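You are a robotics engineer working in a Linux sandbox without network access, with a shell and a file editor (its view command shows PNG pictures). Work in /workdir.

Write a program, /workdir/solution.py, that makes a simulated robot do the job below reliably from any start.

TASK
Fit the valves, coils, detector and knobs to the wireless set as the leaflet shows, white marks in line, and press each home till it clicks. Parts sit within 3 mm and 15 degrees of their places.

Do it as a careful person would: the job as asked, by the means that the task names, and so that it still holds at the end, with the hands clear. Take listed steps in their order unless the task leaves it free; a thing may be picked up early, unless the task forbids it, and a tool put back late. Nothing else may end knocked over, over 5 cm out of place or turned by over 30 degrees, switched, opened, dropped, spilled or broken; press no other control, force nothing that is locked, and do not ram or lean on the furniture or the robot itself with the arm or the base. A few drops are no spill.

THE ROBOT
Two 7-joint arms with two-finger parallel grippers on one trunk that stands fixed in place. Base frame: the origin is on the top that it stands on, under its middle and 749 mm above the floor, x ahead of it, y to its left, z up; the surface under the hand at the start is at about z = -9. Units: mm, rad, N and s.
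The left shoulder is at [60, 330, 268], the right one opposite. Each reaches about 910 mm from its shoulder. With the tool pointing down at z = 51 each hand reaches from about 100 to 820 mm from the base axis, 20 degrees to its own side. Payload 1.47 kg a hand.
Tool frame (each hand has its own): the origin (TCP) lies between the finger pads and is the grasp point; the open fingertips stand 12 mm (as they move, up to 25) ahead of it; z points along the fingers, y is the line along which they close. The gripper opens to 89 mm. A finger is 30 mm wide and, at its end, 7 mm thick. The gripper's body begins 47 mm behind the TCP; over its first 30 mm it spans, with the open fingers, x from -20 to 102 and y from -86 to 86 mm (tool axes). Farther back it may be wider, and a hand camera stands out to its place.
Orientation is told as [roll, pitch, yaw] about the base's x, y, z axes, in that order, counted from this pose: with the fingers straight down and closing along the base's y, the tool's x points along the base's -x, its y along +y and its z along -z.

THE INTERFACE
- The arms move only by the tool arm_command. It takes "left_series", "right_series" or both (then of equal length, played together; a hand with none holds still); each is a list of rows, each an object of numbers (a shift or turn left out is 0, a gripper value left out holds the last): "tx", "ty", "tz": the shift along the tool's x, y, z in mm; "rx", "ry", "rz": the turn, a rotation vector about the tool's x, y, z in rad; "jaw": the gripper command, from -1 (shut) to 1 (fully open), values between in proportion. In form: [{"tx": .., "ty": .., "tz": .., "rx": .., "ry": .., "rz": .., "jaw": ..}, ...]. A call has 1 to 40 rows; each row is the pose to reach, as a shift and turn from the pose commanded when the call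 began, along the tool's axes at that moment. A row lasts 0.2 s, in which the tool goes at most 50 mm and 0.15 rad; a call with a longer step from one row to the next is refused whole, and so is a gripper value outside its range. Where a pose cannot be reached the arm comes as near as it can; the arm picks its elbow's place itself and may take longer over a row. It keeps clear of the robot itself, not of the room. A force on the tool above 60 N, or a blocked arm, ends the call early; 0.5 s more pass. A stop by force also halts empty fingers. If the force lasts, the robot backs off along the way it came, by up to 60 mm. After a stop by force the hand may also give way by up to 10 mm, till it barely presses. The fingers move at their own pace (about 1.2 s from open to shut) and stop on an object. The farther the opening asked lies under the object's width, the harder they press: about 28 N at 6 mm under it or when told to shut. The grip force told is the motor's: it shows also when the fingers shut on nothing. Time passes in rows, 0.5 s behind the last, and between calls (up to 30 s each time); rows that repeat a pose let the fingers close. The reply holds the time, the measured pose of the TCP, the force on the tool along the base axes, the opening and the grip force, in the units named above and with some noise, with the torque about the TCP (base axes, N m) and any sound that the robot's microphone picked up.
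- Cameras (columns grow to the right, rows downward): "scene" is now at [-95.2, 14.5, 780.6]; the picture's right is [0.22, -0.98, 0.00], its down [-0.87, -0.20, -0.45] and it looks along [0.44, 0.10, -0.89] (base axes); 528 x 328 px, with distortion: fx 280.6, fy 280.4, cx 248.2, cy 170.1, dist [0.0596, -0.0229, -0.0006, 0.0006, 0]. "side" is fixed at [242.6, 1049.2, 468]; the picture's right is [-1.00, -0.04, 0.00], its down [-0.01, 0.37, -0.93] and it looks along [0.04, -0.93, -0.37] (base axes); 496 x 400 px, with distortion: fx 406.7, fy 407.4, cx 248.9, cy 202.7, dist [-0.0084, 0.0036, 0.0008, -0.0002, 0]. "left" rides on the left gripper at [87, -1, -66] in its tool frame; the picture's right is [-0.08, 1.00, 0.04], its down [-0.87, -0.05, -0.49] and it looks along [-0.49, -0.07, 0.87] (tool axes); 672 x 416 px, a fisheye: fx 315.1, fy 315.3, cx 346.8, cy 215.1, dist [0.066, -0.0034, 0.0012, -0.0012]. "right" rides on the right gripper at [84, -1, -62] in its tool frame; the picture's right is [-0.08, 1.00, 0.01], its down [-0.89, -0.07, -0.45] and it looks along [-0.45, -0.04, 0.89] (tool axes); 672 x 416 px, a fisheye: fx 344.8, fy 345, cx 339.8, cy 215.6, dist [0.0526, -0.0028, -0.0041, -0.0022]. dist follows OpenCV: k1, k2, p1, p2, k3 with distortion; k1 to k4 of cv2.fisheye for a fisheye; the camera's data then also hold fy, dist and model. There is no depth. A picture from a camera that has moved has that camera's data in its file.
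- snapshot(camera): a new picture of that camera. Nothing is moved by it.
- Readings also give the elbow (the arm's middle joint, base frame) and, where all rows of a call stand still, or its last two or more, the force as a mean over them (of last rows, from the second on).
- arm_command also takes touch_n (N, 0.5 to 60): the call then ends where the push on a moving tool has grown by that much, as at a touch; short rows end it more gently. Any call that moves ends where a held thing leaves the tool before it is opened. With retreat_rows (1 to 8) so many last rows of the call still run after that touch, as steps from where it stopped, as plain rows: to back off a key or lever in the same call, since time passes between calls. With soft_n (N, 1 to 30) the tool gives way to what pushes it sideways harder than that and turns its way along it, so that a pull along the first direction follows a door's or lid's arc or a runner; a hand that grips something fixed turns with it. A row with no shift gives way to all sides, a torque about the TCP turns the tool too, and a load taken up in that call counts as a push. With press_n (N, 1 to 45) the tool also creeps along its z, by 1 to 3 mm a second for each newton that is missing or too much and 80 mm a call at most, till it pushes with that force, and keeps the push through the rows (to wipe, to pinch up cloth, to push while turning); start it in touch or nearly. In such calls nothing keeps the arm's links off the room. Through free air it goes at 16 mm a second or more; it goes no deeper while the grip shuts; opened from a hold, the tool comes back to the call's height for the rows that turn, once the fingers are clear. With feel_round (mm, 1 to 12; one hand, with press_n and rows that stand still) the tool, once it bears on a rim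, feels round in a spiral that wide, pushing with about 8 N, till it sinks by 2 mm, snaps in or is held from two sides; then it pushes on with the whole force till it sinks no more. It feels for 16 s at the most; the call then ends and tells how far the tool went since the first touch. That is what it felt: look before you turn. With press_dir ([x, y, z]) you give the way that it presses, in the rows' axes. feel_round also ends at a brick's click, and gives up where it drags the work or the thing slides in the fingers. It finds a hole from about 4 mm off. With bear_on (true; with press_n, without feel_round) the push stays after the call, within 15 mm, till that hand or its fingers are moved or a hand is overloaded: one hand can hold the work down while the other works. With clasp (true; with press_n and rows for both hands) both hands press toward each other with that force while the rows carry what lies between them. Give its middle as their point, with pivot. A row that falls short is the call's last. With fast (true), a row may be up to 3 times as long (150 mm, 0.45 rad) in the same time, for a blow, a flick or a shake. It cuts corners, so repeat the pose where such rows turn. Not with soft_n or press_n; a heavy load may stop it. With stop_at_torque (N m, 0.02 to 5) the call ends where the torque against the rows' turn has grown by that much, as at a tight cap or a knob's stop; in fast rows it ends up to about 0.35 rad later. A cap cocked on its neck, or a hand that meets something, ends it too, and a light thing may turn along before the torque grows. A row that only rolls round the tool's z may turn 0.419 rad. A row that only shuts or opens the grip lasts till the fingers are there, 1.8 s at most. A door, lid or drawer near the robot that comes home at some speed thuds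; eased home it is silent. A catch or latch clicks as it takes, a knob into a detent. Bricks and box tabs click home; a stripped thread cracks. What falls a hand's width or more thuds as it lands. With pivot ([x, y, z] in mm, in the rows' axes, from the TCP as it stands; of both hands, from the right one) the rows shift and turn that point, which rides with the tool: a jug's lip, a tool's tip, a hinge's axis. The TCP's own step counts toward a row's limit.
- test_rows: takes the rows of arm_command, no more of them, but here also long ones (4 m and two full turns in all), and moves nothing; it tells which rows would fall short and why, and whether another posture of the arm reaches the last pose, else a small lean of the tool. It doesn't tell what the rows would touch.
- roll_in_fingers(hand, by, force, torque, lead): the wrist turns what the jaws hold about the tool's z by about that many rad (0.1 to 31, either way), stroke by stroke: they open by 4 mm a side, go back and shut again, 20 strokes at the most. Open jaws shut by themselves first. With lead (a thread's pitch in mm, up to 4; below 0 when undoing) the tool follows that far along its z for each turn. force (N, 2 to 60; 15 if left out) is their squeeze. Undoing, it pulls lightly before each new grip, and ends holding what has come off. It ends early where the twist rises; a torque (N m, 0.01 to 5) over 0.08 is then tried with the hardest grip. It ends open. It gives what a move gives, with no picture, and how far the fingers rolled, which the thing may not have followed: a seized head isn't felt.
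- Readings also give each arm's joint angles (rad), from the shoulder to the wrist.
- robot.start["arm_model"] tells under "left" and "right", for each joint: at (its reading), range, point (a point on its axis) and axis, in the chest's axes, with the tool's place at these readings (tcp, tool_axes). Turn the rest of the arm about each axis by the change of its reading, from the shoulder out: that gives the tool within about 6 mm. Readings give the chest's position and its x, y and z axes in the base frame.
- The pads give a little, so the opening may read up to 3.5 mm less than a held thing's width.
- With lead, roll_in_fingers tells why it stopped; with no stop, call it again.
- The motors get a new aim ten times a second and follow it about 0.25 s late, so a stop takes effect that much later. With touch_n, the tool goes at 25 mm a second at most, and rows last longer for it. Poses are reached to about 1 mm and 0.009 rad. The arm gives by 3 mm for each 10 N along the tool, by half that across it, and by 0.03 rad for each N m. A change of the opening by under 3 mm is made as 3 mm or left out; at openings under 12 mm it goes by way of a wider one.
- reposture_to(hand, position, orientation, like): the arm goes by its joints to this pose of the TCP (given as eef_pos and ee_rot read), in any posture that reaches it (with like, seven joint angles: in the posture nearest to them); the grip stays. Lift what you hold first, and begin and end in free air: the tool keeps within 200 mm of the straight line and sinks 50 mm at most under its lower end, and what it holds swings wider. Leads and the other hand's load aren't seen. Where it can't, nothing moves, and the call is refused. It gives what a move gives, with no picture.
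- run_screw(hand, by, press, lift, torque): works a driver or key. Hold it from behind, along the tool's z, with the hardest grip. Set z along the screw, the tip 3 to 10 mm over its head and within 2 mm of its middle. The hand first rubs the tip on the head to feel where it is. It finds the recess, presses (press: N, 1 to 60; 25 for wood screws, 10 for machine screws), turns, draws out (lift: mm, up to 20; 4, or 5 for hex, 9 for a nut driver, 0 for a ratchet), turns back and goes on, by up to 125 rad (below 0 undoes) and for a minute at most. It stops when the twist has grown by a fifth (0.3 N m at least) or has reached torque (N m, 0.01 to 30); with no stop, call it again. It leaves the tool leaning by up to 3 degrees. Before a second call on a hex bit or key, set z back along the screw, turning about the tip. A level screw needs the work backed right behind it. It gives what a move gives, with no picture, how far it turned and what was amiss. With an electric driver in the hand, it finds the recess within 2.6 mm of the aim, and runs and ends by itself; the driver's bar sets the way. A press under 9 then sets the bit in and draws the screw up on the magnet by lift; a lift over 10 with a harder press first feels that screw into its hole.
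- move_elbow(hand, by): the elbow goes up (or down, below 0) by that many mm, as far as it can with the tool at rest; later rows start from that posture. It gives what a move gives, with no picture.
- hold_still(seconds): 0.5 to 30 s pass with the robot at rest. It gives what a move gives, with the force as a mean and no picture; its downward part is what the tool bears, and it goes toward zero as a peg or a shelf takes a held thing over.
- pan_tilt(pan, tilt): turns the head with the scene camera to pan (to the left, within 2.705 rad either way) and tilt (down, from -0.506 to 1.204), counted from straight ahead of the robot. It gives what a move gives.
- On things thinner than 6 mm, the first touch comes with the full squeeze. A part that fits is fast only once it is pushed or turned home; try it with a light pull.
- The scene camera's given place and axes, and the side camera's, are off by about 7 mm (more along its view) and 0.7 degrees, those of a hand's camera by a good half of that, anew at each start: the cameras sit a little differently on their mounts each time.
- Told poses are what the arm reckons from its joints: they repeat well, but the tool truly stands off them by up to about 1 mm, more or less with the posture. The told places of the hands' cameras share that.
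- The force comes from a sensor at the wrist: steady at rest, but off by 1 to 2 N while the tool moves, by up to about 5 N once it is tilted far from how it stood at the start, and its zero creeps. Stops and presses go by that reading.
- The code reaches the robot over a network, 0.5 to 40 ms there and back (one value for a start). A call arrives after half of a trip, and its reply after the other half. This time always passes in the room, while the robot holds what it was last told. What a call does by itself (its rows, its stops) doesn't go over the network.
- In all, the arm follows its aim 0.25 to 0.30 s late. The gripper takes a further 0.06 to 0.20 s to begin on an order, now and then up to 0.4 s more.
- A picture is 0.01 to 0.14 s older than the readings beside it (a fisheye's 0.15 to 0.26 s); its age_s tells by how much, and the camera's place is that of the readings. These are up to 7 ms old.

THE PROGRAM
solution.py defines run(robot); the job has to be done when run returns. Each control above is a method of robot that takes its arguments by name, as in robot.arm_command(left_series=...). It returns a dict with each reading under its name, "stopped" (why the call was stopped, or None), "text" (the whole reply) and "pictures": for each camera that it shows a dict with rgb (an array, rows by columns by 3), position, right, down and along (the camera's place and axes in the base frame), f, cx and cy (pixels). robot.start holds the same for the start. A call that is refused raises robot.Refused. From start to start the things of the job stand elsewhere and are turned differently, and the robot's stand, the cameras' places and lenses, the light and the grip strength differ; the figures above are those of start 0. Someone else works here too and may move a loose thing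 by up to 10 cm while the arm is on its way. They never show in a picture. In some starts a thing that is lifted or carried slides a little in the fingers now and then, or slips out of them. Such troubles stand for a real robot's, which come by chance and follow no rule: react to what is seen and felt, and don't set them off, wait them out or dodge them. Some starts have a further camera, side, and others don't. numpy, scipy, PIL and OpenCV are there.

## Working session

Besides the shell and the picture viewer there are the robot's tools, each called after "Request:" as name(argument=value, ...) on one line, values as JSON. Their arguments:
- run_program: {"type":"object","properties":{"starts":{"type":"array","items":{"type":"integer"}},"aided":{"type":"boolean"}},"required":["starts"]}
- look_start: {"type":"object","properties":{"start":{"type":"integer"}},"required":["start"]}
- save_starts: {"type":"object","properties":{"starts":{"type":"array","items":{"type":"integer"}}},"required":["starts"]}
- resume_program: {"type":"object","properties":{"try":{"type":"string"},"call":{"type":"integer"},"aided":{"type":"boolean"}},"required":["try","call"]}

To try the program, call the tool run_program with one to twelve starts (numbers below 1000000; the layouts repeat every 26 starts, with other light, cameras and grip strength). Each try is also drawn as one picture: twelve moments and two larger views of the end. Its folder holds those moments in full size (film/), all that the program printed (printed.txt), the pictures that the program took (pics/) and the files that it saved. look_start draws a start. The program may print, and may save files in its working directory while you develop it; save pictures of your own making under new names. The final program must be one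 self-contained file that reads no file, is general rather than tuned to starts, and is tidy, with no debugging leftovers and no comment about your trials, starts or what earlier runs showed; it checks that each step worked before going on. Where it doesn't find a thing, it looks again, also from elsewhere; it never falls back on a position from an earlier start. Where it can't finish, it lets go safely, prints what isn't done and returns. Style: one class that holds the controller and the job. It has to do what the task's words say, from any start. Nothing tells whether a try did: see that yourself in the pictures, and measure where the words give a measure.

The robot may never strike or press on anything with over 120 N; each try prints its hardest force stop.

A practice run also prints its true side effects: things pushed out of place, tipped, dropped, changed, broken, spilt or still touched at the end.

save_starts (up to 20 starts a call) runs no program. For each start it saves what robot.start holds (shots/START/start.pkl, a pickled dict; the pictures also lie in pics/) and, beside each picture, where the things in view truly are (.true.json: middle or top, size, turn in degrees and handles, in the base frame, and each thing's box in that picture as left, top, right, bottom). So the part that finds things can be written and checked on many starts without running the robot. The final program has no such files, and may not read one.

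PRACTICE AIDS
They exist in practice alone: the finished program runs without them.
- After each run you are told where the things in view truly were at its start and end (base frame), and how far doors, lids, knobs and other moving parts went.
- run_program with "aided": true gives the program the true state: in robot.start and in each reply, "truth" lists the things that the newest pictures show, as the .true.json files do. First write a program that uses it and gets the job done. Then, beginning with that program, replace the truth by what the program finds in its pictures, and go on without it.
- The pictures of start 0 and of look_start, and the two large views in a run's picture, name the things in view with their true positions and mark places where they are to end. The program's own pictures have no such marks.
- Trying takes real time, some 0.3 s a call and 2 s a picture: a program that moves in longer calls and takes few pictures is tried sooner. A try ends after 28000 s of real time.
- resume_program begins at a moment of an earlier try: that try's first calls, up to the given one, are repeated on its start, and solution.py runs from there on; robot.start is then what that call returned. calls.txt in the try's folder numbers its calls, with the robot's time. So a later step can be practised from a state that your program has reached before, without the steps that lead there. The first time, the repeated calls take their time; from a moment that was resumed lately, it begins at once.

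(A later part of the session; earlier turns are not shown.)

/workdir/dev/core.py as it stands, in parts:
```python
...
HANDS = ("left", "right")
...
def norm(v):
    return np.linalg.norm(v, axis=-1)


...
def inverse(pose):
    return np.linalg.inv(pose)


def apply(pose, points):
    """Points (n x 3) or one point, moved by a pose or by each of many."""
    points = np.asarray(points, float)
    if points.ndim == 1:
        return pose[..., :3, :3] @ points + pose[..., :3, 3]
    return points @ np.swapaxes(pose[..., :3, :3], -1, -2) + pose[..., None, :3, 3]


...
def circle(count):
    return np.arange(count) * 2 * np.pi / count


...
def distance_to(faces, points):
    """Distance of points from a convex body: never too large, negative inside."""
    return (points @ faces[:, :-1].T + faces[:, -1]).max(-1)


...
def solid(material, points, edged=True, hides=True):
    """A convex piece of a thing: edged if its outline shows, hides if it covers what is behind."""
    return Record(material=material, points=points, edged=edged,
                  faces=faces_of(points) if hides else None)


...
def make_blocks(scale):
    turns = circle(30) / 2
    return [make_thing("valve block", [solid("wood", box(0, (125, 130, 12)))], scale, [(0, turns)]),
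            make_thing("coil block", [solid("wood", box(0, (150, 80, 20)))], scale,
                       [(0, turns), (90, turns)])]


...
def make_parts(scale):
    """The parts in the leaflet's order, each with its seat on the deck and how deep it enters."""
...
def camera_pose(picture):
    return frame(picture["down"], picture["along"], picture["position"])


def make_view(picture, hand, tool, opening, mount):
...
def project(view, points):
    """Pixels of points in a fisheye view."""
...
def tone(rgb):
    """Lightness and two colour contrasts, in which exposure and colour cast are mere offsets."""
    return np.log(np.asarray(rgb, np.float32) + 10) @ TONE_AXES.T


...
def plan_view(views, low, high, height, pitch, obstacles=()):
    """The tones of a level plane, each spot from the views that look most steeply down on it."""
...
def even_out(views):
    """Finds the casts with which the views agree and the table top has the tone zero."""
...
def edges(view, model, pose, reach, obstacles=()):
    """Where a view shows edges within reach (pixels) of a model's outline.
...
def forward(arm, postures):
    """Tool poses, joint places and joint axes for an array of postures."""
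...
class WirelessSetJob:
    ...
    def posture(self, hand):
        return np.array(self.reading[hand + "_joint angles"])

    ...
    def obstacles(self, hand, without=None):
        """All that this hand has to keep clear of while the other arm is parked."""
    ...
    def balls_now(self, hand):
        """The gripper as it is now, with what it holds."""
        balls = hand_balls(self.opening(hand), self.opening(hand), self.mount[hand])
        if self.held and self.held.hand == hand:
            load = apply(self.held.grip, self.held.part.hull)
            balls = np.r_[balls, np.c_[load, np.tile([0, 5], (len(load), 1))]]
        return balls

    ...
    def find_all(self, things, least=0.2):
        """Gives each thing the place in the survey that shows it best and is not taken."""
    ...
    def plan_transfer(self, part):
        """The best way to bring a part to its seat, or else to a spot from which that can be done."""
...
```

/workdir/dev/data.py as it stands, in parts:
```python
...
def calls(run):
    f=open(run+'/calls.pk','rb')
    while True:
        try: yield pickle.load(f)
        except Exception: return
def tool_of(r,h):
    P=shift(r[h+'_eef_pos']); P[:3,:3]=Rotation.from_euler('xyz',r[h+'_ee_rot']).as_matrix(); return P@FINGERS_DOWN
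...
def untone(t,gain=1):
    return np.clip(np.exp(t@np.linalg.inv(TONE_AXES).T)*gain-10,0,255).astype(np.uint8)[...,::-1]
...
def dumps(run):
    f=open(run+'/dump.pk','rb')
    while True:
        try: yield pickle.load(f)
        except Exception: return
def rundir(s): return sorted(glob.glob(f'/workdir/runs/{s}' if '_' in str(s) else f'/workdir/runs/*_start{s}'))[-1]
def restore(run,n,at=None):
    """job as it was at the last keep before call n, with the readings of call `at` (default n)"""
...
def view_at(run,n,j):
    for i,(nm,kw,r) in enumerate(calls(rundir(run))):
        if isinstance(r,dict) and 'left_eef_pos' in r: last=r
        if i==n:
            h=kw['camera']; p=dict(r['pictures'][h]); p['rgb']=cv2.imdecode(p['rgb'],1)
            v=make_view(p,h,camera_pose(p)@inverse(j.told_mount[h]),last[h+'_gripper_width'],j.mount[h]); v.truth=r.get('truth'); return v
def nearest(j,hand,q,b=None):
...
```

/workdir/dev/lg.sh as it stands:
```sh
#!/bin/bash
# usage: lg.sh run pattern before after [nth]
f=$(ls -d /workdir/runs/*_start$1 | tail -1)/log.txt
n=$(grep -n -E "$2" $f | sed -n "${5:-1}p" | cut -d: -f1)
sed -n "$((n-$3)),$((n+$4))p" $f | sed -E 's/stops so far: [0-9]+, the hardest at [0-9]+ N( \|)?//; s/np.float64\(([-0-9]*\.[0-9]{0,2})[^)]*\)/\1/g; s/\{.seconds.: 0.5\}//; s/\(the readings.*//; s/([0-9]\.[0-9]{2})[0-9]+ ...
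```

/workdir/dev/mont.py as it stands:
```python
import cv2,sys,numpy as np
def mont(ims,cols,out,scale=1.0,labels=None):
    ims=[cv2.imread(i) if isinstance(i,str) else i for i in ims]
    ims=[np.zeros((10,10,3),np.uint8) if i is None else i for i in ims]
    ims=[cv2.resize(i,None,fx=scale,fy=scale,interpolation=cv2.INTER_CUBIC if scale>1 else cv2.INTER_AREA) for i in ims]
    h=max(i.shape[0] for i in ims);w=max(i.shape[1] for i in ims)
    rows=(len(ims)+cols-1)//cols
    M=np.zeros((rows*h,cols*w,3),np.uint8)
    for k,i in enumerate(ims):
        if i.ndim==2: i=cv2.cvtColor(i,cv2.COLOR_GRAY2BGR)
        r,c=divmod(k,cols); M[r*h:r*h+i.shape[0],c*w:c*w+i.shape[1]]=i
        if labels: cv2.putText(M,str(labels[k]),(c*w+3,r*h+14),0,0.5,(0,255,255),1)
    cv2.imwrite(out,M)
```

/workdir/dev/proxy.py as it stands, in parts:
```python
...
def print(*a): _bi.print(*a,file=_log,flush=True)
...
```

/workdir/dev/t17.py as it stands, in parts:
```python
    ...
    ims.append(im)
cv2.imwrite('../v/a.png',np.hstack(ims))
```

```bash
cd /workdir/dev; cat > sm.sh <<'EOF'
#!/bin/bash
f=$(ls -d /workdir/runs/*_start$1 | tail -1)/log.txt
grep -v "^  #" $f | sed -E 's/np.float64\(([-0-9]*\.[0-9]{0,2})[^)]*\)/\1/g; s/([0-9]\.[0-9]{2})[0-9]+/\1/g; s/  +/ /g'
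EOF
chmod +x sm.sh; cat > tyaw.py <<'EOF'
import re,sys,glob
for f in sorted(glob.glob(f'/workdir/runs/{sys.argv[1]}*/log.txt')):
    on=False; o=[]
    for l in open(f):
        if l.startswith('PLAN'): on='valve' in l and 'True' in l; o.append('|') if on else 0
        m=re.search(r'OFF \[(.*)\] yaw (\S+)',l)
        if on and m: o.append(m[2])
        if on and 'mark in hand' in l: o.append('(%.2f)'%float(l.split()[-1]))
    print(f.split('/')[3][-3:],' '.join(o).replace('(0.','(.'))
EOF
python3 tyaw.py 013; ./sm.sh 133 | grep -A14 "PLAN purple" | head -32;  W=150 ./lg.sh 133 "PRESS purple" 16 3
```

```text
130 
131 | -3.8 (.96) -1.8 (1.25) 0.4 (1.42) 0.4 | -36.5 -38.1 -38.3 -41.7
132 | 56.1 54.4 52.0 52.9 51.0 | -2.6 (.83) -0.6 (1.20) 0.2 (1.34) -0.7 | -0.1 (1.05) -0.1 (1.17) -0.1 (1.25) -0.6 | 1.0 (.67) -1.1 (.86) -0.6 (.93) 1.0 | -1.0 (.79) 1.0 (.88) -0.9 (1.00) -0.8
133 | -2.3 (.58) -1.3 (.61) -1.3 (.86) -1.3 | 1.5 (1.37) -0.5 (1.56) 0.0 (1.77) -0.4 | -1.0 (.84) -1.0 (1.12) -0.5 (1.13) -0.5 | 2.1 (.82) 0.1 (1.00) 0.4 (1.16) -0.1
135 | 6.9 (.86) -1.2 (1.10) -0.2 (1.17) -0.0 | 1.9 (.78) -0.1 (.95) 0.1 (.98) 0.2 | 3.1 (.46) -2.9 (.59) -0.9 (.71) -0.7 | 5.2 (.77) 1.1 (1.04) 1.0 (1.08) 1.5 (1.05) 1.5 (1.08) 1.0 (.83) -0.3 | 0.1 (.89) 0.0 (1.06) 0.3 (1.10) 0.4
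137 | 0.5 (1.03) 0.5 (1.03) -0.0 (1.21) 0.5 | 5.2 (.72) -0.8 (.92) -0.3 (1.05) -1.3 | -6.2 (.83) -0.1 (.94) -0.4 (1.00) -0.4 | -0.5 (.89) -0.5 (.90) -0.8 (1.05) -0.2
139 | -4.5 (.67) 0.5 (.70) 1.0 (1.01) 0.4 | -5.9 (.00) -5.9 (.01) -5.9 (.03) -5.4 | 3.2 (.76) -0.9 (1.04) -0.8 (1.07) -1.3 | -4.0 (.83) -1.0 (.79) -0.6 (1.03) -0.6
PLAN purple coil left True 6.2 (55, 3.2) [443.92 415.9 8.69] [241.71 96. 75.69]
confirm 0.88 (0.13, 0.00)
 both 0.92 (0.04, 0.00) low 0.01 [-0. 1. -0.] OFF [-0.86 0.1 0.7 ] yaw -0.5 tilt 91
slid purple coil 0.56 0.79 [0.93 0.09 1.11]
grip 0.56 0.79 [0.93 0.09 1.11] [ 0. 1.14 -0. ] OFF [-1.35 0.02 -0.15] yaw -0.5 tilt 91
GOAL purple coil True 3.0 [241.71 96. 75.69]
grip 0.74 0.74 [-0.04 0. -0.03] [ 0. -0. -0.] OFF [0.02 0.39 1.21] yaw -0.2 tilt 2
deck 0.87 [ 0.42 0.76 -0. ]
grip 0.72 0.72 [-0.08 0.04 -0.07] [ 0. -0. -0.] OFF [-0.13 0.13 0.33] yaw 0.2 tilt 3
deck 0.93 [-0.04 0.06 -0. ]
touched 12.40 of 11.38
PRESS purple coil False [ 0.45 1.69 14.6 ] -5.1
PRESS purple coil False [0. 0. 0.] -8.3
TROUBLE purple coil it does not click
spot purple coil [] None
deck 0.87 [ 0.42  0.76 -0.  ]
  #292 insert/move/follow l t453.9 p[262.7, 99.6, 135.8] F[-0.3, 0.2, 0.3] w43.7 g22.2  
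  #293 deliver/insert/look l t454.9 p[262.8, 99.7, 136.0] F[-0.2, 0.4, 0.3] w43.7 g21.6  
  #294 deliver/insert/look snap left
grip 0.72 0.72 [-0.08  0.04 -0.07] [ 0. -0. -0.] OFF [-0.13  0.13  0.33] yaw 0.2 tilt 3
deck 0.93 [-0.04  0.06 -0.  ]
  #295 insert/move/follow l t456.1 p[263.7, 100.8, 128.6] F[-0.3, 0.3, 0.2] w43.7 g22.3  
  #296 insert/move/follow l t457.7 p[263.6, 100.6, 124.9] F[-0.2, 0.3, 1.0] w43.7 g22.0 {'touch_n': 5} stopped in row 6 (left hand): TOUCH
touched 12.40 of 11.38
  #297 insert/move/follow l t474.4 p[267.4, 105.7, 110.1] F[-0.1, 0.2, 1.1] w43.7 g22.4 {'feel_round': 4, 'press_n': 10} the left tool went since the 
  #298 press/move/follow l t475.6 p[267.5, 105.7, 110.0] F[-0.4, 0.6, 3.8] w43.7 g22.1  
  #299 press/move/follow l t476.8 p[267.6, 105.7, 110.0] F[-0.6, 1.0, 6.9] w43.7 g22.2  
  #300 press/move/follow l t477.9 p[267.7, 105.7, 109.9] F[-1.2, 1.5, 9.7] w43.7 g21.9  
  #301 press/move/follow l t479.1 p[267.7, 105.7, 109.9] F[-0.1, 1.4, 12.6] w43.7 g22.6  
  #302 press/move/follow l t480.2 p[267.5, 105.7, 109.7] F[-0.7, 1.9, 15.2] w43.7 g22.4  
  #303 press/move/follow l t481.4 p[269.0, 105.9, 107.4] F[0.8, 2.6, 14.5] w43.7 g21.1  
PRESS purple coil False [ 0.45  1.69 14.6 ] -5.1
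  #304 press/move/follow l t482.4 p[268.8, 105.9, 107.6] F[-0.5, 0.3, 1.3] w43.7 g21.2  
  #305 insert/let_go/set_jaw l t483.7 p[268.8, 105.9, 107.6] F[-0.2, 0.5, 0.7] w52.5 g0.0  
  #306 rise/move/follow l t485.3 p[268.5, 106.0, 162.6] F[-0.1, 0.3, 1.0] w52.5 g0.2  
```

```bash
cd /workdir/dev; for s in 130 131 132 133 135 137 139; do echo -n "$s: "; ./sm.sh $s | grep -E "^touched|^PLAN.*True" | awk '/PLAN/{for(i=1;i<=NF;i++) if($i ~ /^\(/) l=$i; printf " %s%s",substr($3,1,1),l} /touched/{printf "%.1f ",$4-$2}'; echo; done; grep -h "feel_round" ../runs/013_start*/log.txt | sed -E 's/.*press_n.: 10\}//' | cut -c1-260;  ./sm.sh 133 | grep -A10 "PLAN orange" | head -11; W=150 ./lg.sh 135 "PRESS blue" 14 0
```

```text
130:  k(0,12.2  k(0,12.1  k(30, k(30, k(30,
131:  k(30,13.2  k(0,11.8  k(30,12.0  d(25,-0.6  c(25,9.6  c(55,10.8  v(0,11.6  v(0,
132:  k(15,5.3  k(0,11.7  k(15,1.1  d(25,8.9  c(45,9.3  c(50,8.9  v(0, v(0,5.4  v(0,10.8  v(0,11.2  v(0,6.8 
133:  k(15,11.4  k(0,11.6  k(0,11.3  d(25,8.7  c(55,-1.0  c(59,-6.7  c(25,0.9  v(0,10.6  v(0,10.5  v(0,11.0  v(0,10.9 
135:  k(0,13.1  k(0,13.0  k(30,12.2  d(35,-0.9  c(45,-0.8  c(35,-0.2  v(0,5.9  v(0,5.9  v(0,6.2  v(0,5.1 4.6  v(0,3.6 
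137:  k(0,11.0  k(0, k(0,11.1  k(0,11.0  d(90,0.9  c(45,8.6  c(25,8.6  v(0,4.1  v(0,4.4  v(0,4.6  v(0,4.1 
139:  k(0,11.8  k(15,11.3  k(0,11.4  d(25, d(25, d(35,9.1  c(55,-0.2  c(25,9.1  v(0,5.1  v(0,7.5  v(0,5.5  v(0,7.0 
 the left tool went since the first touch: [-2.2, 0.6, -11.1] | stopped in row 5 (left hand): it sank and bears again, or is held from two sides; the commanded pose is now the measured one
 the right tool went since the first touch: [-1.0, -1.6, -10.9] | stopped in row 5 (right hand): it sank and bears again, or is held from two sides; the commanded pose is now the measured one
 the left tool went since the first touch: [3.6, 5.0, -14.7] | stopped in row 5 (left hand): it sank and bears again, or is held from two sides; the commanded pose is now the measured one
 the left tool went since the first touch: [3.2, -1.3, -7.7] | stopped in row 5 (left hand): it sank and bears again, or is held from two sides; the commanded pose is now the measured one
 the left tool went since the first touch: [-2.2, -0.7, -4.4]
 the right tool went since the first touch: [0.7, -1.1, -12.2] | heard: snap | stopped in row 5 (right hand): it sank and bears again, or is held from two sides; the commanded pose is now the measured one
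 the left tool went since the first touch: [0.6, 1.0, -14.9] | heard: snap | stopped in row 5 (left hand): it sank and bears again, or is held from two sides; the commanded pose is now the measured one
 the left tool went since the first touch: [-2.5, 3.8, -13.0] | heard: snap | stopped in row 5 (left hand): it sank and bears again, or is held from two sides; the commanded pose is now the measured one
 the right tool went since the first touch: [-1.3, -3.1, -0.1]
 the left tool went since the first touch: [1.9, -0.9, -12.0] | stops so far: 1, the hardest at 60 N | stopped in row 5 (left hand): it sank and bears again, or is held from two sides; the commanded pose is now the measured one
PLAN orange coil left True 7.8 (59, 2.4) [411.38 181.19 8.69] [316.92 109.87 75.69]
confirm 0.91 (0.51, 0.00)
 both 0.92 (0.13, 0.00) low -0.00 [ 0. 1. -0.] OFF [-0.24 0.47 0.68] yaw 0.3 tilt 91
grip 0.94 0.94 [0.16 0.83 0.19] [-0.03 -0. 0.04] OFF [-0.27 0.79 1. ] yaw 0.2 tilt 91
GOAL orange coil True 5.3 [316.92 109.87 75.69]
grip 0.91 0.91 [0.12 0.09 0.12] [-0.03 -0. 0.03] OFF [0.95 0.41 1.07] yaw -0.2 tilt 1
deck 0.59 [ 0.24 -0.58 -0.01]
grip 0.90 0.90 [-0.03 -0.05 -0.03] [-0.01 -0. 0.01] OFF [0.17 0.12 0.9 ] yaw 0.3 tilt 1
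deck 0.44 [-1.08 -1.03 0.02]
touched 18.04 of 11.38
PRESS orange coil False [ 4.82 -0.52 10.27] -4.4
  #634 press/move/follow r t945.9 p[229.1, 198.7, 159.9] F[0.1, -2.2, 5.5] w38.4 g27.8  
  #635 press/move/follow r t947.1 p[229.1, 198.8, 159.5] F[-0.1, -2.5, 6.6] w38.4 g27.0  
  #636 press/move/follow r t948.2 p[229.1, 198.5, 159.4] F[-0.4, -2.2, 8.3] w38.4 g27.9  
  #637 press/move/follow r t949.4 p[229.2, 198.4, 156.3] F[0.1, 0.3, 4.0] w38.4 g26.9  
  #638 press/move/follow r t950.5 p[229.1, 198.3, 155.7] F[0.0, 0.6, 4.6] w38.4 g27.4  
  #639 press/move/follow r t951.7 p[229.1, 198.3, 155.7] F[-0.4, -0.2, 6.3] w38.4 g27.2  
  #640 press/move/follow r t952.9 p[229.3, 198.2, 154.6] F[-0.3, -1.0, 7.9] w38.4 g27.1  
  #641 press/move/follow r t954.0 p[229.1, 198.2, 154.5] F[0.4, -1.2, 9.6] w38.4 g27.2  
  #642 press/move/follow r t955.2 p[229.5, 198.3, 154.0] F[-0.7, -2.0, 10.6] w38.4 g27.3  
  #643 press/move/follow r t956.3 p[229.3, 198.4, 154.0] F[-0.2, -2.9, 12.7] w38.4 g27.5  
  #644 press/move/follow r t957.5 p[229.3, 198.1, 153.9] F[-0.4, -2.2, 14.0] w38.4 g27.1  
  #645 press/move/follow r t958.7 p[229.3, 198.2, 153.1] F[-0.3, -2.2, 14.1] w38.4 g27.8  
  #646 press/move/follow r t959.8 p[229.3, 198.2, 153.1] F[-0.6, -2.8, 15.5] w38.4 g27.1  
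  #647 press/move/follow r t961.0 p[229.3, 198.3, 153.1] F[-0.9, -3.6, 17.1] w38.4 g26.6  
PRESS blue valve False [-0.88 -3.39 16.9 ] 6.0
```

```bash
cd /workdir/dev; cat > t18.py <<'EOF'
from data import *
import re
np.set_printoptions(precision=1)
for run in sorted(glob.glob(f'/workdir/runs/{sys.argv[1]}*')):
    C=[(n,kw,{k:v for k,v in r.items() if k!='pictures'} if isinstance(r,dict) else r) for n,kw,r in calls(run)]; DD=list(dumps(run))
    for i,d in enumerate(DD):
        if d[0]!='grip': continue
        _,n,hand,tool,cam,name,was,pose,deck,sc=d
        if not re.search(sys.argv[2],name) or n+2>=len(C) or i+1>=len(DD) or DD[i-1][0]!='grip' or n-DD[i-1][1]>4: continue
        nx=DD[i+1]; deck=nx[3]['deck'] if nx[0]=='keep' else nx[8]
        p=[p for p in make_parts(sc) if p.name==name]; p=min(p,key=lambda p:norm((deck@p.seat-pose)[:2,3])); seat=deck@p.seat; g=inverse(tool)@pose
        def rel(k): return apply(inverse(seat)@tool_of(C[k][2],hand)@g,(0,0,-12*sc*(p.kind in('coil','detector'))))
        k=next(k for k in range(n,len(C)) if 'touch_n' in C[k][1]); e=next(k for k in range(n,len(C)) if 'heard' in C[k][2] or 'jaw' in str(C[k][1]))
        T={t['name']:t for t in C[n][2].get('truth') or []}; t=T.get(name); s=T.get('wireless set')
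        o='' if not t else f"off {(apply(pose,p.middle)-t['centre'])@deck[:3,:3]} tilt {t['tilt']}/{np.degrees(np.arccos(pose[2,2])):.1f}"
        print(run[-3:],name[:8],hand[0],'toolz',tool[:3,2]@deck[:3,:3],'touch',rel(k),'end',rel(e),o,'set',None if not s else ((deck[:3,3]-s['centre'])@deck[:3,:3])[:2])
EOF
python3 t18.py 013 'coil|detec'
```

```text
131 crystal  l toolz [-0.  -0.4 -0.9] touch [1.3 1.3 0.6] end [  0.3  -1.7 -11.6] off [ 0.9 -1.3  0.9] tilt 1/0.3 set [ 1.  -0.5]
131 crystal  l toolz [ 0.  -0.4 -0.9] touch [1.4 1.  0.6] end [  0.4  -2.  -11.6] off [ 0.4 -1.5  0.8] tilt 2/0.3 set [ 1.  -0.3]
131 purple c l toolz [ 0.  -0.4 -0.9] touch [ 0.9  0.9 -9.6] end [  0.5   0.8 -10.6] off [1.  1.  1.7] tilt 1/0.3 set [ 0.8 -0.3]
131 purple c l toolz [ 0.  -0.4 -0.9] touch [ 1.   0.9 -9.6] end [  0.6   0.8 -10.6] off [0.7 0.8 1.5] tilt 1/0.0 set [ 0.8 -0.6]
131 orange c l toolz [ 0.  -0.8 -0.6] touch [  0.9   0.3 -10.6] end [  0.8   0.6 -11.7] off [0.8 1.  1. ] tilt 1/0.4 set [ 0.8 -0.7]
132 crystal  l toolz [-0.  -0.4 -0.9] touch [ 0.2  0.4 -8.9] end [  0.2   0.7 -13.2] off [-0.4  0.7 -0.3] tilt 0/0.1 set [-0.1  0.7]
132 crystal  l toolz [-0.  -0.4 -0.9] touch [ 0.3  0.4 -8.9] end [  0.2   0.6 -13.2] off [-0.   0.2 -0.1] tilt 0/0.4 set [-0.1  0.7]
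132 purple c l toolz [-0.  -0.7 -0.7] touch [ 0.6 -0.1 -9.1] end [ -0.1   0.  -10.7] off [-0.1  0.5 -0. ] tilt 1/0.1 set [0.1 1. ]
132 purple c l toolz [-0.  -0.7 -0.7] touch [ 0.1  0.5 -9.2] end [ -0.6   0.6 -10.7] off [-0.   1.5 -0.2] tilt 1/0.1 set [0.5 0.4]
132 orange c l toolz [-0.3 -0.7 -0.6] touch [ 0.1  0.  -8.9] end [  0.1   0.7 -10.9] off [ 0.1 -0.   0.3] tilt 1/0.1 set [0.5 0.2]
133 crystal  r toolz [-0.  -0.4 -0.9] touch [-0.2  0.6 -8.8] end [ -0.3   1.1 -14.9] off [-0.1 -0.2  0.8] tilt 0/0.2 set [-0.1 -0.2]
133 purple c l toolz [ 0.  -0.8 -0.6] touch [-0.3  0.   1.1] end [ -4.6   4.9 -15.6] off [-0.1 -0.1  0.3] tilt 3/0.3 set [-0.8  0.3]
133 orange c l toolz [ 0.2 -0.8 -0.5] touch [ 0.8 -0.6  6.8] end [  6.6  12.1 -14.9] off [-0.2  1.   1.1] tilt 1/0.2 set [-0.2  0.4]
133 orange c l toolz [ 0.2 -0.8 -0.5] touch [-0.1  0.9  6.8] end [  5.8  13.6 -14.9] off [-0.1  0.2  0.9] tilt 1/0.3 set [ 0.6 -0.8]
133 orange c l toolz [-0.   0.4 -0.9] touch [ 0.2  0.2 -0.8] end [  1.6   0.4 -14.7] off [-0.1 -0.9  0.9] tilt 1/0.2 set [0.  0.2]
135 crystal  r toolz [-0.   0.6 -0.8] touch [ 0.7 -0.   1. ] end [ -0.2  -1.7 -11.8] off [-1.7 -0.5  0.7] tilt 2/0.3 set [-0.6  0.6]
135 crystal  r toolz [ 0.   0.6 -0.8] touch [ 0.9 -0.2  1. ] end [ -0.   -1.9 -11.8] off [-1.1 -0.1  0.8] tilt 2/0.3 set [-0.8  0.9]
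135 purple c l toolz [-0.   0.7 -0.7] touch [-1.3 -0.3  0.9] end [ -2.8   1.2 -13.5] off [-1.2 -1.7 -0.9] tilt 5/0.3 set [ 0.  -0.3]
135 orange c l toolz [ 0.   0.6 -0.8] touch [-0.6  0.1  0.2] end [  2.1   3.6 -12.6] off [-0.7 -0.5 -0.4] tilt 1/0.4 set [-2.3 -3.1]
137 crystal  r toolz [0. 1. 0.] touch [-0.3 -0.2 -0.8] end [  3.   -0.1 -11.9] off [-0.1  0.5 -0.5] tilt 1/0.1 set [-0.2 -1. ]
137 purple c l toolz [-0.  -0.7 -0.7] touch [-0.2 -0.  -8.4] end [-0.2  0.3 -9.9] off [0.1 0.5 0.8] tilt 1/0.3 set [0.5 0.2]
137 purple c l toolz [ 0.  -0.7 -0.7] touch [-0.4  0.1 -8.5] end [ -0.4   0.4 -10. ] off [0.5 0.5 1. ] tilt 1/0.2 set [0.5 0.4]
137 orange c l toolz [ 0.  -0.4 -0.9] touch [ 0.4 -0.1 -8.5] end [ 0.6  0.3 -9.8] off [-0.4  0.9  1. ] tilt 1/0.1 set [0.2 0.4]
137 orange c l toolz [ 0.  -0.4 -0.9] touch [ 0.4  0.2 -8.4] end [ 0.6  0.6 -9.8] off [-0.8  0.8  0.8] tilt 1/0.1 set [0.2 0.2]
139 crystal  l toolz [-0.  -0.6 -0.8] touch [ 0.2  0.1 -9.1] end [ -0.1   0.  -10.4] off [-0.4  0.4  1.4] tilt 1/0.2 set [0.1 0.4]
139 purple c l toolz [ 0.  -0.8 -0.6] touch [-1.3 -0.   0.1] end [ -0.2  -2.8 -13.1] off [-1.4  0.5  0.6] tilt 1/0.1 set [-0.8  0.8]
139 purple c l toolz [-0.  -0.8 -0.6] touch [-1.2 -0.1  0.1] end [ -0.1  -2.9 -13. ] off [-0.4  0.2  1.4] tilt 1/0.4 set [-1.   0.9]
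139 orange c l toolz [-0.  -0.4 -0.9] touch [ 0.7  0.4 -9. ] end [  0.2   0.3 -11.1] off [0.1 0.2 1.8] tilt 1/0.2 set [0.1 0.5]
139 orange c l toolz [-0.  -0.4 -0.9] touch [ 0.7  0.4 -9. ] end [  0.2   0.3 -11.1] off [-0.2  0.1  1.8] tilt 1/0.2 set [0.  0.2]
```

```bash
cd /workdir/dev; export W=160; ./lg.sh 137 "missed" 7 7 | cut -c1-160; echo; ./lg.sh 139 "^drag" 4 6;  echo; ./lg.sh 139 "missed" 6 0; ./lg.sh 139 "missed" 6 0 2; ./lg.sh 139 "missed" 6 0 3; echo; W=260 ./lg.sh 139 "hardest" 3 2
```

```text
  #134 fit_part/take/look snap left
confirm 0.84 (0.39, 0.00)
  both 0.82 (0.13, 0.00) low -7.80e-05 [-0.  0.  1.] OFF [-0.21 -0.42  0.67] yaw 0.5 tilt 0
  #135 take/move/follow l t205.9 p[418.5, 471.3, 67.4] F[0.0, -0.2, 0.2] w34.9 g0.1  
  #136 take/move/follow l t208.1 p[418.6, 471.6, 27.5] F[-0.2, -0.1, 0.1] w34.9 g0.1 {'touch_n': 7} 
  #137 fit_part/take/set_jaw l t209.4 p[418.5, 471.6, 27.4] F[0.0, -0.2, 0.0] w16.8 g0.1  
  #138 fit_part/take/set_jaw l t210.8 p[418.6, 471.6, 27.4] F[0.1, -0.2, 0.2] w34.9 g0.0  
TROUBLE tuning knob the fingers missed it
  #139 rise/move/follow l t212.2 p[418.0, 471.4, 67.1] F[0.1, -0.1, -0.3] w34.9 g0.1  
  #140 travel/<genexpr>/swing l t213.5 p[392.7, 417.5, 131.5] F[-0.1, 0.2, 0.1] w34.9 g0.0  
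  #141 locate/look_at/look l t214.6 p[392.8, 417.8, 131.1] F[-0.1, -0.5, -0.2] w34.9 g0.0  
  #142 locate/look_at/look snap left
spot tuning knob [0.37, 0.0, -0.06] [ 58.08 -55.52   0.  ]
mark 29.99 0.72
PLAN tuning knob left True 0.2 (0, 0.1) [475.87 415.94  -5.72] [311.61 -26.    58.14]

  #239 travel/<genexpr>/swing l t338.6 p[201.1, 360.7, 97.1] F[0.4, 0.3, -0.1] w0.0 g20.2  
  #240 drag/touch_top/set_jaw l t339.5 p[201.3, 360.8, 97.3] F[0.4, 0.3, -0.1] w0.0 g19.6  
  #241 touch_top/move/follow l t341.7 p[200.9, 361.2, 57.5] F[0.4, 0.3, 0.0] w0.0 g19.9 {'touch_n': 4} 
  #242 touch_top/move/follow l t344.9 p[201.5, 361.7, 41.0] F[0.4, 0.0, -0.2] w0.0 g19.7 {'touch_n': 3} stopped in row 14 (left hand): TOUCH
drag crystal detector [-35.71 114.56   0.  ] -673.18 [-0.34 -0.   -0.94]
  #243 drag/move/follow l t348.4 p[185.3, 411.2, 40.9] F[0.0, -0.5, 1.0] w0.0 g19.2 {'press_n': 5}  stopped in row 15 (left hand): the force on the tool passed 
  #244 rise/move/follow l t349.3 p[185.4, 411.3, 96.1] F[0.5, 0.3, -0.5] w0.0 g19.6  
  #245 travel/<genexpr>/swing l t351.5 p[216.4, 480.8, 107.5] F[0.4, 0.1, -0.3] w0.0 g20.1  
  #246 locate/look_at/look l t352.5 p[216.5, 480.7, 107.5] F[0.5, 0.0, -0.3] w0.0 g19.4  
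  #247 locate/look_at/look snap left
spot crystal detector [0.52, 0.04, -0.0, 0.0, -0.05, -0.06, -0.15, -0.17] [ 21.34 -69.16   0.  ]

  #252 fit_part/take/look snap left
confirm 0.82 (0.84, 0.00)
  both 0.82 (0.19, 0.00) low 0.00 [-0.  1.  0.] OFF [1.25 0.44 0.83] yaw 0.7 tilt 90
  #253 take/move/follow l t360.0 p[209.8, 405.0, 67.0] F[0.4, 0.2, -0.2] w46.8 g0.1  
  #254 take/move/follow l t362.2 p[209.1, 404.9, 34.5] F[0.6, 0.2, -0.2] w46.8 g0.0 {'touch_n': 7}  stopped in row 6 (left hand): TOUCH
  #255 fit_part/take/set_jaw l t363.1 p[209.2, 404.9, 34.6] F[0.6, 0.1, -0.4] w46.8 g0.0  
TROUBLE crystal detector the fingers missed it
  #265 fit_part/take/look snap left
confirm 0.80 (0.94, 0.01)
  both 0.72 (0.15, 9.25) low -0.00 [-0.  1.  0.] OFF [1.1  0.74 0.82] yaw 0.7 tilt 90
  #266 take/move/follow l t375.2 p[209.5, 405.5, 66.8] F[0.6, 0.3, -0.2] w46.8 g0.1  
  #267 take/move/follow l t377.4 p[209.3, 405.1, 34.5] F[0.9, 0.2, -0.1] w46.8 g0.0 {'touch_n': 7}  stopped in row 5 (left hand): TOUCH
  #268 fit_part/take/set_jaw l t378.4 p[209.3, 405.1, 34.6] F[0.8, 0.2, -0.2] w46.8 g0.0  
TROUBLE crystal detector the fingers missed it
  #652 fit_part/take/look snap left
confirm 0.75 (2.33, 0.00)
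  both 0.65 (1.26, 0.00) low -4.33 [-0.01  1.   -0.04] OFF [ 0.45  0.22 -2.37] yaw -11.8 tilt 87
  #653 take/move/follow l t932.8 p[170.4, -107.0, 67.8] F[0.9, -0.2, -0.4] w42.4 g0.0  
  #654 take/move/follow l t935.1 p[170.4, -106.2, 31.0] F[1.1, -0.4, -0.1] w42.4 g0.1 {'touch_n': 7}  stopped in row 6 (left hand): TOUCH
  #655 fit_part/take/set_jaw l t936.1 p[170.2, -106.3, 31.1] F[1.1, -0.3, -0.2] w42.4 g0.1  
TROUBLE blue valve the fingers missed it

  #241 touch_top/move/follow l t341.7 p[200.9, 361.2, 57.5] F[0.4, 0.3, 0.0] w0.0 g19.9 {'touch_n': 4} 
  #242 touch_top/move/follow l t344.9 p[201.5, 361.7, 41.0] F[0.4, 0.0, -0.2] w0.0 g19.7 {'touch_n': 3} stopped in row 14 (left hand): TOUCH
drag crystal detector [-35.71 114.56   0.  ] -673.18 [-0.34 -0.   -0.94]
  #243 drag/move/follow l t348.4 p[185.3, 411.2, 40.9] F[0.0, -0.5, 1.0] w0.0 g19.2 {'press_n': 5}  stopped in row 15 (left hand): the force on the tool passed its limit at 60 N 
  #244 rise/move/follow l t349.3 p[185.4, 411.3, 96.1] F[0.5, 0.3, -0.5] w0.0 g19.6  
  #245 travel/<genexpr>/swing l t351.5 p[216.4, 480.8, 107.5] F[0.4, 0.1, -0.3] w0.0 g20.1  
```

```bash
cd /workdir/dev; cat mont.py; cat > pv.py <<'EOF'
from data import *
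# pv.py RUN n n n : pictures of these calls with obstacles drawn
run=sys.argv[1]; ims=[]
for n in map(int,sys.argv[2:]):
    j,p=restore(run,n); v=view_at(run,n,j); im=np.ascontiguousarray(np.clip(v.rgb,0,255).astype(np.uint8)[...,::-1])
    for o in j.obstacles(v.hand):
        if o.name in HANDS+('post',): continue
        e=edges(v,[solid('black',o.points)],np.eye(4),2)
        for u in project(v,e.points): cv2.circle(im,tuple(u.round().astype(int)),1,(0,255,0),-1)
    cv2.putText(im,str(n),(5,20),0,.7,(0,0,255),2); ims.append(im)
while len(ims)%2 and len(ims)>1: ims.append(0*im)
cv2.imwrite('../v/a.png',np.vstack([np.hstack(ims[i:i+2]) for i in range(0,len(ims),2)]))
EOF
python3 pv.py 139 247 252; ./sm.sh 139 | grep "PLAN crystal"
```

```text
import cv2,sys,numpy as np
def mont(ims,cols,out,scale=1.0,labels=None):
    ims=[cv2.imread(i) if isinstance(i,str) else i for i in ims]
    ims=[np.zeros((10,10,3),np.uint8) if i is None else i for i in ims]
    ims=[cv2.resize(i,None,fx=scale,fy=scale,interpolation=cv2.INTER_CUBIC if scale>1 else cv2.INTER_AREA) for i in ims]
    h=max(i.shape[0] for i in ims);w=max(i.shape[1] for i in ims)
    rows=(len(ims)+cols-1)//cols
    M=np.zeros((rows*h,cols*w,3),np.uint8)
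    for k,i in enumerate(ims):
        if i.ndim==2: i=cv2.cvtColor(i,cv2.COLOR_GRAY2BGR)
        r,c=divmod(k,cols); M[r*h:r*h+i.shape[0],c*w:c*w+i.shape[1]]=i
        if labels: cv2.putText(M,str(labels[k]),(c*w+3,r*h+14),0,0.5,(0,255,255),1)
    cv2.imwrite(out,M)
PLAN crystal detector left True 2.9 (25, 1.7) [170.78 407.83 8.82] [278.66 183.75 74.96]
PLAN crystal detector left True 4.3 (25, 3.1) [170.45 408.24 8.82] [278.66 183.75 74.96]
PLAN crystal detector left True 5.9 (35, 4.1) [170.57 408.3 8.82] [278.66 183.75 74.96]
```

View /workdir/v/a.png

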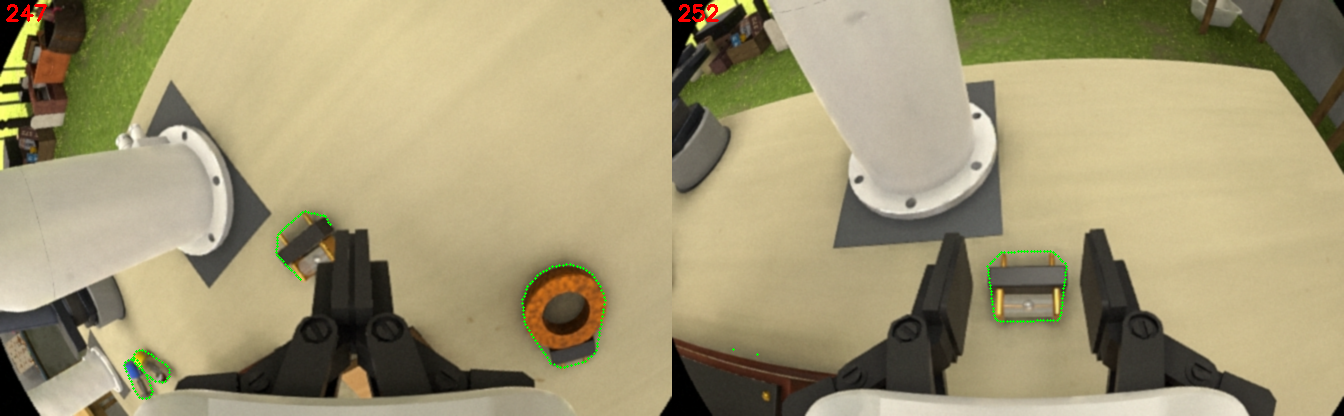

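```bash
cd /workdir/dev; cat >> data.py <<'EOF'
def survey_job(run):
    """job of a full run, with its survey views"""
    n=[d for d in dumps(rundir(run)) if d[0]=='keep'][0][1]; j,p=restore(run,n); j.views=[]
    for i,(nm,kw,r) in enumerate(calls(rundir(run))):
        if isinstance(r,dict) and 'left_eef_pos' in r: last=r
        if i>=n: break
        if nm=='snapshot' and i>2:
            h=kw['camera']; p=dict(r['pictures'][h]); p['rgb']=cv2.imdecode(p['rgb'],1)
            j.views.append(make_view(p,h,camera_pose(p)@inverse(j.told_mount[h]),last[h+'_gripper_width'],j.mount[h]))
    even_out(j.views); return j
def plan_image(j):
    pl=plan_view(j.views,(-60,-700),(900,700),j.table+10,2)
    im=np.ascontiguousarray(untone(pl.tones+tone([150,150,150]))[::-1,::-1])
    def px(p): return tuple(int(v) for v in ((700-p[1])/2,(900-p[0])/2))
    for o in j.obstacles('left'): cv2.polylines(im,[cv2.convexHull(np.array([px(p) for p in o.points]))],True,(0,255,255),1)
    return im
EOF
cat > tmp.py <<'EOF'
from data import *
j=survey_job(139); im=plan_image(j); B=make_blocks(j.scale); j.find_all(B)
for b in B: print(b.name,b.dbg)
f=sorted(glob.glob(rundir(139)+'/film/*'))[0]; print(f); g=cv2.imread(f); g=cv2.resize(g,None,fx=480/g.shape[0],fy=480/g.shape[0])
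cv2.imwrite('../v/a.png',np.hstack([im,g]))
for n,kw,r in calls(rundir(139)):
    t=[t for t in (r.get('truth') or []) if t['name']=='coil block'] if isinstance(r,dict) else []
    if t: print(t); break
EOF
python3 tmp.py
```

```text
valve block [(np.float64(0.8946124405075788), array([ 321.39, -154.71,    6.02]), False), (np.float64(0.1333062823849945), array([ 401.86, -156.44,    6.02]), False), (np.float64(0.10615699406120355), array([348.23, 389.83,   6.02]), False), (np.float64(0.030367820383083246), array([350.65, -80.78,   6.02]), False)]
coil block [(np.float64(0.8948656945212378), array([346.78, 389.81,   9.75]), False), (np.float64(0.2741451982407727), array([283.65, 388.74,   9.76]), False), (np.float64(0.2273531356891215), array([410.91, 390.84,   9.76]), False), (np.float64(0.20946078907462753), array([349.28, 374.51,  37.81]), False), (np.float64(0.11632694663722316), array([ 333.84, -152.16,   37.81]), False), (np.float64(0.11194255419420855), array([ 322.01, -152.96,    9.76]), False), (np.float64(0.09068041394343536), array([348.64, 341.01,  37.81]), False), (np.float64(0.08693711238460539), array([ 308.25, -152.4 ,   37.81]), False)]
/workdir/runs/013_start139/film/00_0s.png
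[{'name': 'coil block', 'centre': [347.0, 389.0, 9.0], 'size': [75.0, 140.0, 19.0], 'yaw': -89.0, 'tilt': 0, 'foot_top_z': [0.0, 18.0]}]
```

View /workdir/v/a.png

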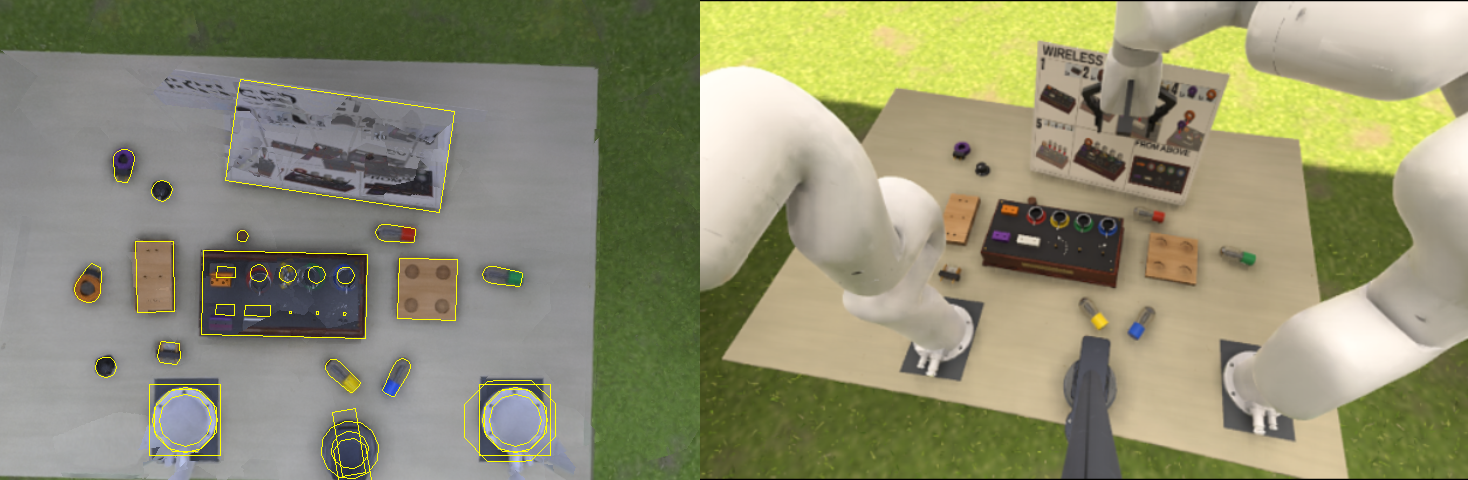

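```bash
cd /workdir/dev; cat > tmp.py <<'EOF'
from data import *
C=[(n,kw,{k:v for k,v in r.items() if k!='pictures'} if isinstance(r,dict) else r) for n,kw,r in calls(rundir(139))]
for n in (242,243,254,267,654):
    j,p=restore(139,n); q=j.posture('left'); print(n,q,nearest(j,'left',q),j.tool('left')[:3,2],j.table, j.reading['left_moment'])
    T,pl,ax=forward(j.arms['left'],q[None]); print('  wrist',pl[0,5],'elbow',pl[0,3],'cam',(T[0]@j.mount['left'])[:3,3], 'low',(apply(T[0],j.balls_now('left')[:,:3])[:,2]-j.balls_now('left')[:,3]).min())
    print('  part in tool',(inverse(j.tool('left'))@p.pose)[:3,3])
print(C[243][2]['text'][-700:])
for n in (247,252,261,265,274,278):
    print(n,[ (t['centre'],t['yaw'],t['tilt']) for t in C[n][2].get('truth') or [] if t['name']=='crystal detector'])
EOF
python3 tmp.py
```

```text
242 [ 0.03 -0.48 -0.24  3.07 -0.21  0.9   1.57] [(-1, 'crystal detector', -19), (17, 'left', 2), (23, 'left', 2)] [-0.34 -0.   -0.94] 0.40785155360776315 [0.02, 0.06, -0.02]
  wrist [213.26 361.39 298.93] elbow [-30.27 344.89 551.33] cam [229.8  451.03 110.79] low 15.530225523863724
  part in tool [ 0.86 -4.5  35.81]
243 [-0.16 -0.5  -0.32  3.08 -0.37  0.9   1.44] [(11, 'crystal detector', -37), (15, 'left', 2), (22, 'left', 2)] [-0.34 -0.   -0.94] 0.40785155360776315 [-0.01, 0.06, 0.0]
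  wrist [198.35 401.16 298.6 ] elbow [-37.16 331.16 549.44] cam [213.93 500.81 110.58] low 15.429975102506866
  part in tool [-48.64  10.82  30.3 ]
254 [ 0.59  0.57 -0.7   2.42  0.06  1.4   2.76] [(4, 'crystal detector', -38), (14, 'block', -14), (37, 'set', -46)] [-0.9   0.07 -0.42] 0.40785155360776315 [0.0, 0.05, 0.01]
  wrist [400.35 363.35 202.75] elbow [237.99 252.06 493.51] cam [239.8  406.52 147.42] low 10.641585138769823
  part in tool [-7.01  0.15 45.68]
267 [ 0.31  0.47 -0.44  2.42 -0.06  1.4   2.91] [(4, 'crystal detector', -71), (14, 'block', -14), (37, 'set', -46)] [-0.9   0.07 -0.42] 0.40785155360776315 [-0.01, 0.05, 0.02]
  wrist [399.97 372.73 206.35] elbow [234.63 297.66 506.87] cam [240.12 405.44 147.91] low 11.101548751007769
  part in tool [-6.73  0.26 46.19]
654 [ 1.03  1.06 -0.01  1.25  0.54  1.9  -2.74] [(4, 'blue valve', -71), (22, 'block', -14), (33, 'set', -11)] [-0.82  0.43 -0.38] 0.40785155360776315 [0.02, 0.06, 0.03]
  wrist [ 363.42 -171.78  190.2 ] elbow [204.92  88.51 364.59] cam [ 203.93 -118.75  143.23] low 8.221572571200849
  part in tool [11.31 -0.38 68.08]
0]
right_eef_pos: [107.0, -720.3, 402.1]
right_ee_rot: [0.005, -0.003, 0.634]
right_contact_force: [0.2, -0.2, 0.2]
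right_moment: [0.03, 0.04, -0.01]
right_gripper_width: 88.8
right_gripper_force: 0.0
right_joint angles: [-1.408, -0.253, -0.035, 1.803, -0.007, 1.597, 1.065]
right_elbow: [55.0, -308.0, 565.0]
left joints allow a turn about the tool's z of: [3.84, -1.745]
chest position: [-0.1, -0.1, 268.0]
chest axes: [[1.0, 0.0, 0.0], [0.0, 1.0, 0.0], [0.0, 0.0, 1.0]]
head pan, tilt: [0.159, 1.07]
stops so far: 1, the hardest at 60 N
stopped in row 15 (left hand): the force on the tool passed its limit at 60 N (the readings are from after the stop); the commanded pose is now the measured one
247 [([180.0, 407.0, 8.0], 85.0, 90)]
252 [([180.0, 407.0, 8.0], 85.0, 90)]
261 [([180.0, 407.0, 8.0], 85.0, 90)]
265 [([180.0, 407.0, 8.0], 85.0, 90)]
274 [([180.0, 407.0, 8.0], 85.0, 90)]
278 [([180.0, 407.0, 8.0], 85.0, 90)]
```

```bash
cd /workdir/dev; cat > tmp.py <<'EOF'
from data import *
for n in (254,654):
    j,p=restore(139,n); b=j.balls_now('left'); M=apply(j.tool('left'),b[:,:3]); print(len(b))
    for t in j.obstacles('left'):
        d=distance_to(t.faces,M)-b[:,3]
        if d.min()<35: print(n,t.name,t.low,t.high,b[d.argmin()],M[d.argmin()],d.min())
    pl=j.plan_transfer(p) if n==254 else None
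    if pl: print((p.pose@pl.grip))
C=[(n,kw) for n,kw,r in calls(rundir(139))]
for n in (253,254,654): print(n,len(C[n][1]['left_series']),np.array(list(C[n][1]['left_series'][-1].values())))
EOF
python3 tmp.py; W=140 ./lg.sh 139 "PLAN crystal" 0 13 3 | tail -8;  W=140 ./lg.sh 139 "PLAN blue" 0 13 2 | grep -E "PLAN|take/move|both"; ./sm.sh 139 | grep "PLAN blue"
```

```text
72
254 block [276.   351.18   0.4 ] [417.56 428.44  19.11] [ -8.    51.4  -37.92  14.     8.  ] [250.72 453.28  42.9 ] 13.72759130995928
254 crystal detector [158.26 384.47   0.41] [203.03 431.07  17.24] [-15.    23.4   23.08   0.     5.  ] [196.38 429.18  10.97] 3.620697370327491
[[ -0.42   0.08  -0.9  208.99]
 [  0.04   1.     0.08 404.64]
 [  0.91  -0.    -0.42  26.4 ]
 [  0.     0.     0.     1.  ]]
72
654 set [222.22 -34.9    0.66] [399.41 296.86  63.12] [  8.    49.2  -37.37  14.     8.  ] [221.2  -77.02  52.18] 32.705665618944494
654 block [ 258.85 -214.99    0.4 ] [383.94 -94.43  11.63] [ -8.    49.2  -37.37  14.     8.  ] [226.57 -80.03  37.41] 22.288238299602284
654 blue valve [ 104.73 -120.73   -3.93] [180.77 -63.96  29.7 ] [-15.   -21.2   23.63   0.     5.  ] [ 146.22 -117.75    8.31] 4.271924604818995
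253 1 [-13.49   0.59   6.13   0.01  -0.    -0.  ]
254 6 [-36.25   0.    16.91   0.    -0.    -0.  ]
654 6 [-36.94   0.38  15.35   0.    -0.    -0.  ]
confirm 0.60 (0.45, 0.00)
  both 0.66 (0.22, 0.00) low -0.00 [-0.  1. -0.] OFF [0.82 0.49 0.82] yaw 0.3 tilt 90
  #279 take/move/follow l t389.9 p[205.3, 405.1, 68.8] F[0.7, 0.1, 0.0] w46.8 g0.0  
  #280 take/move/follow l t392.1 p[205.4, 405.7, 29.4] F[0.6, 0.4, -0.1] w46.8 g0.0 {'touch_n': 7} 
  #281 fit_part/take/set_jaw l t394.0 p[205.3, 405.7, 29.3] F[0.7, 0.3, 0.1] w37.2 g25.5  
  #282 rise/move/follow l t395.5 p[205.4, 405.2, 84.2] F[0.5, 0.0, -0.6] w37.2 g25.5  
  #283 fit_part/take/look l t396.5 p[205.5, 405.2, 84.2] F[0.6, 0.1, -0.6] w37.2 g24.8  
  #284 fit_part/take/look snap left
PLAN blue valve left False 3.9 (55, 0.2) [112.47 -76.51  14.28] [108.   140.     0.41]
  both 0.90 (0.22, 0.00) low -0.00 [0.   1.   0.05] OFF [ 1.15 -0.24  0.31] yaw -11.8 tilt 87
  #665 take/move/follow l t947.7 p[165.0, -103.7, 71.6] F[0.7, -0.1, -0.3] w42.4 g0.1  
  #666 take/move/follow l t949.8 p[164.9, -103.8, 31.3] F[1.0, -0.4, -0.1] w42.4 g0.2 {'touch_n': 7} 
PLAN blue valve left False 4.0 (25, 0.4) [110.64 -75.47 15.27] [108. 140. 0.41]
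PLAN blue valve left False 3.9 (55, 0.2) [112.47 -76.51 14.28] [108. 140. 0.41]
PLAN blue valve right True 0.2 (0, 0.0) [108.97 139.07 0.4 ] [348.63 8.33 63.12]
```

```bash
cd /workdir/dev; ls ../runs/013_start139/film ../runs/013_start139/pics | head -24; python3 - <<'EOF'
import cv2,glob,numpy as np
f=sorted(glob.glob('/workdir/runs/013_start139/film/*')); print([cv2.imread(x).shape for x in f[::4]])
EOF
```

```text
../runs/013_start139/film:
00_0s.png
01_37s.png
02_72s.png
03_139s.png
04_196s.png
05_273s.png
06_377s.png
07_522s.png
08_718s.png
09_842s.png
10_985s.png
11_1119s.png

../runs/013_start139/pics:
000_left.json
000_left.png
000_right.json
000_right.png
000_scene.json
000_scene.png
000_side.json
000_side.png
001_left.json
[(400, 640, 3), (400, 640, 3), (400, 640, 3)]
```

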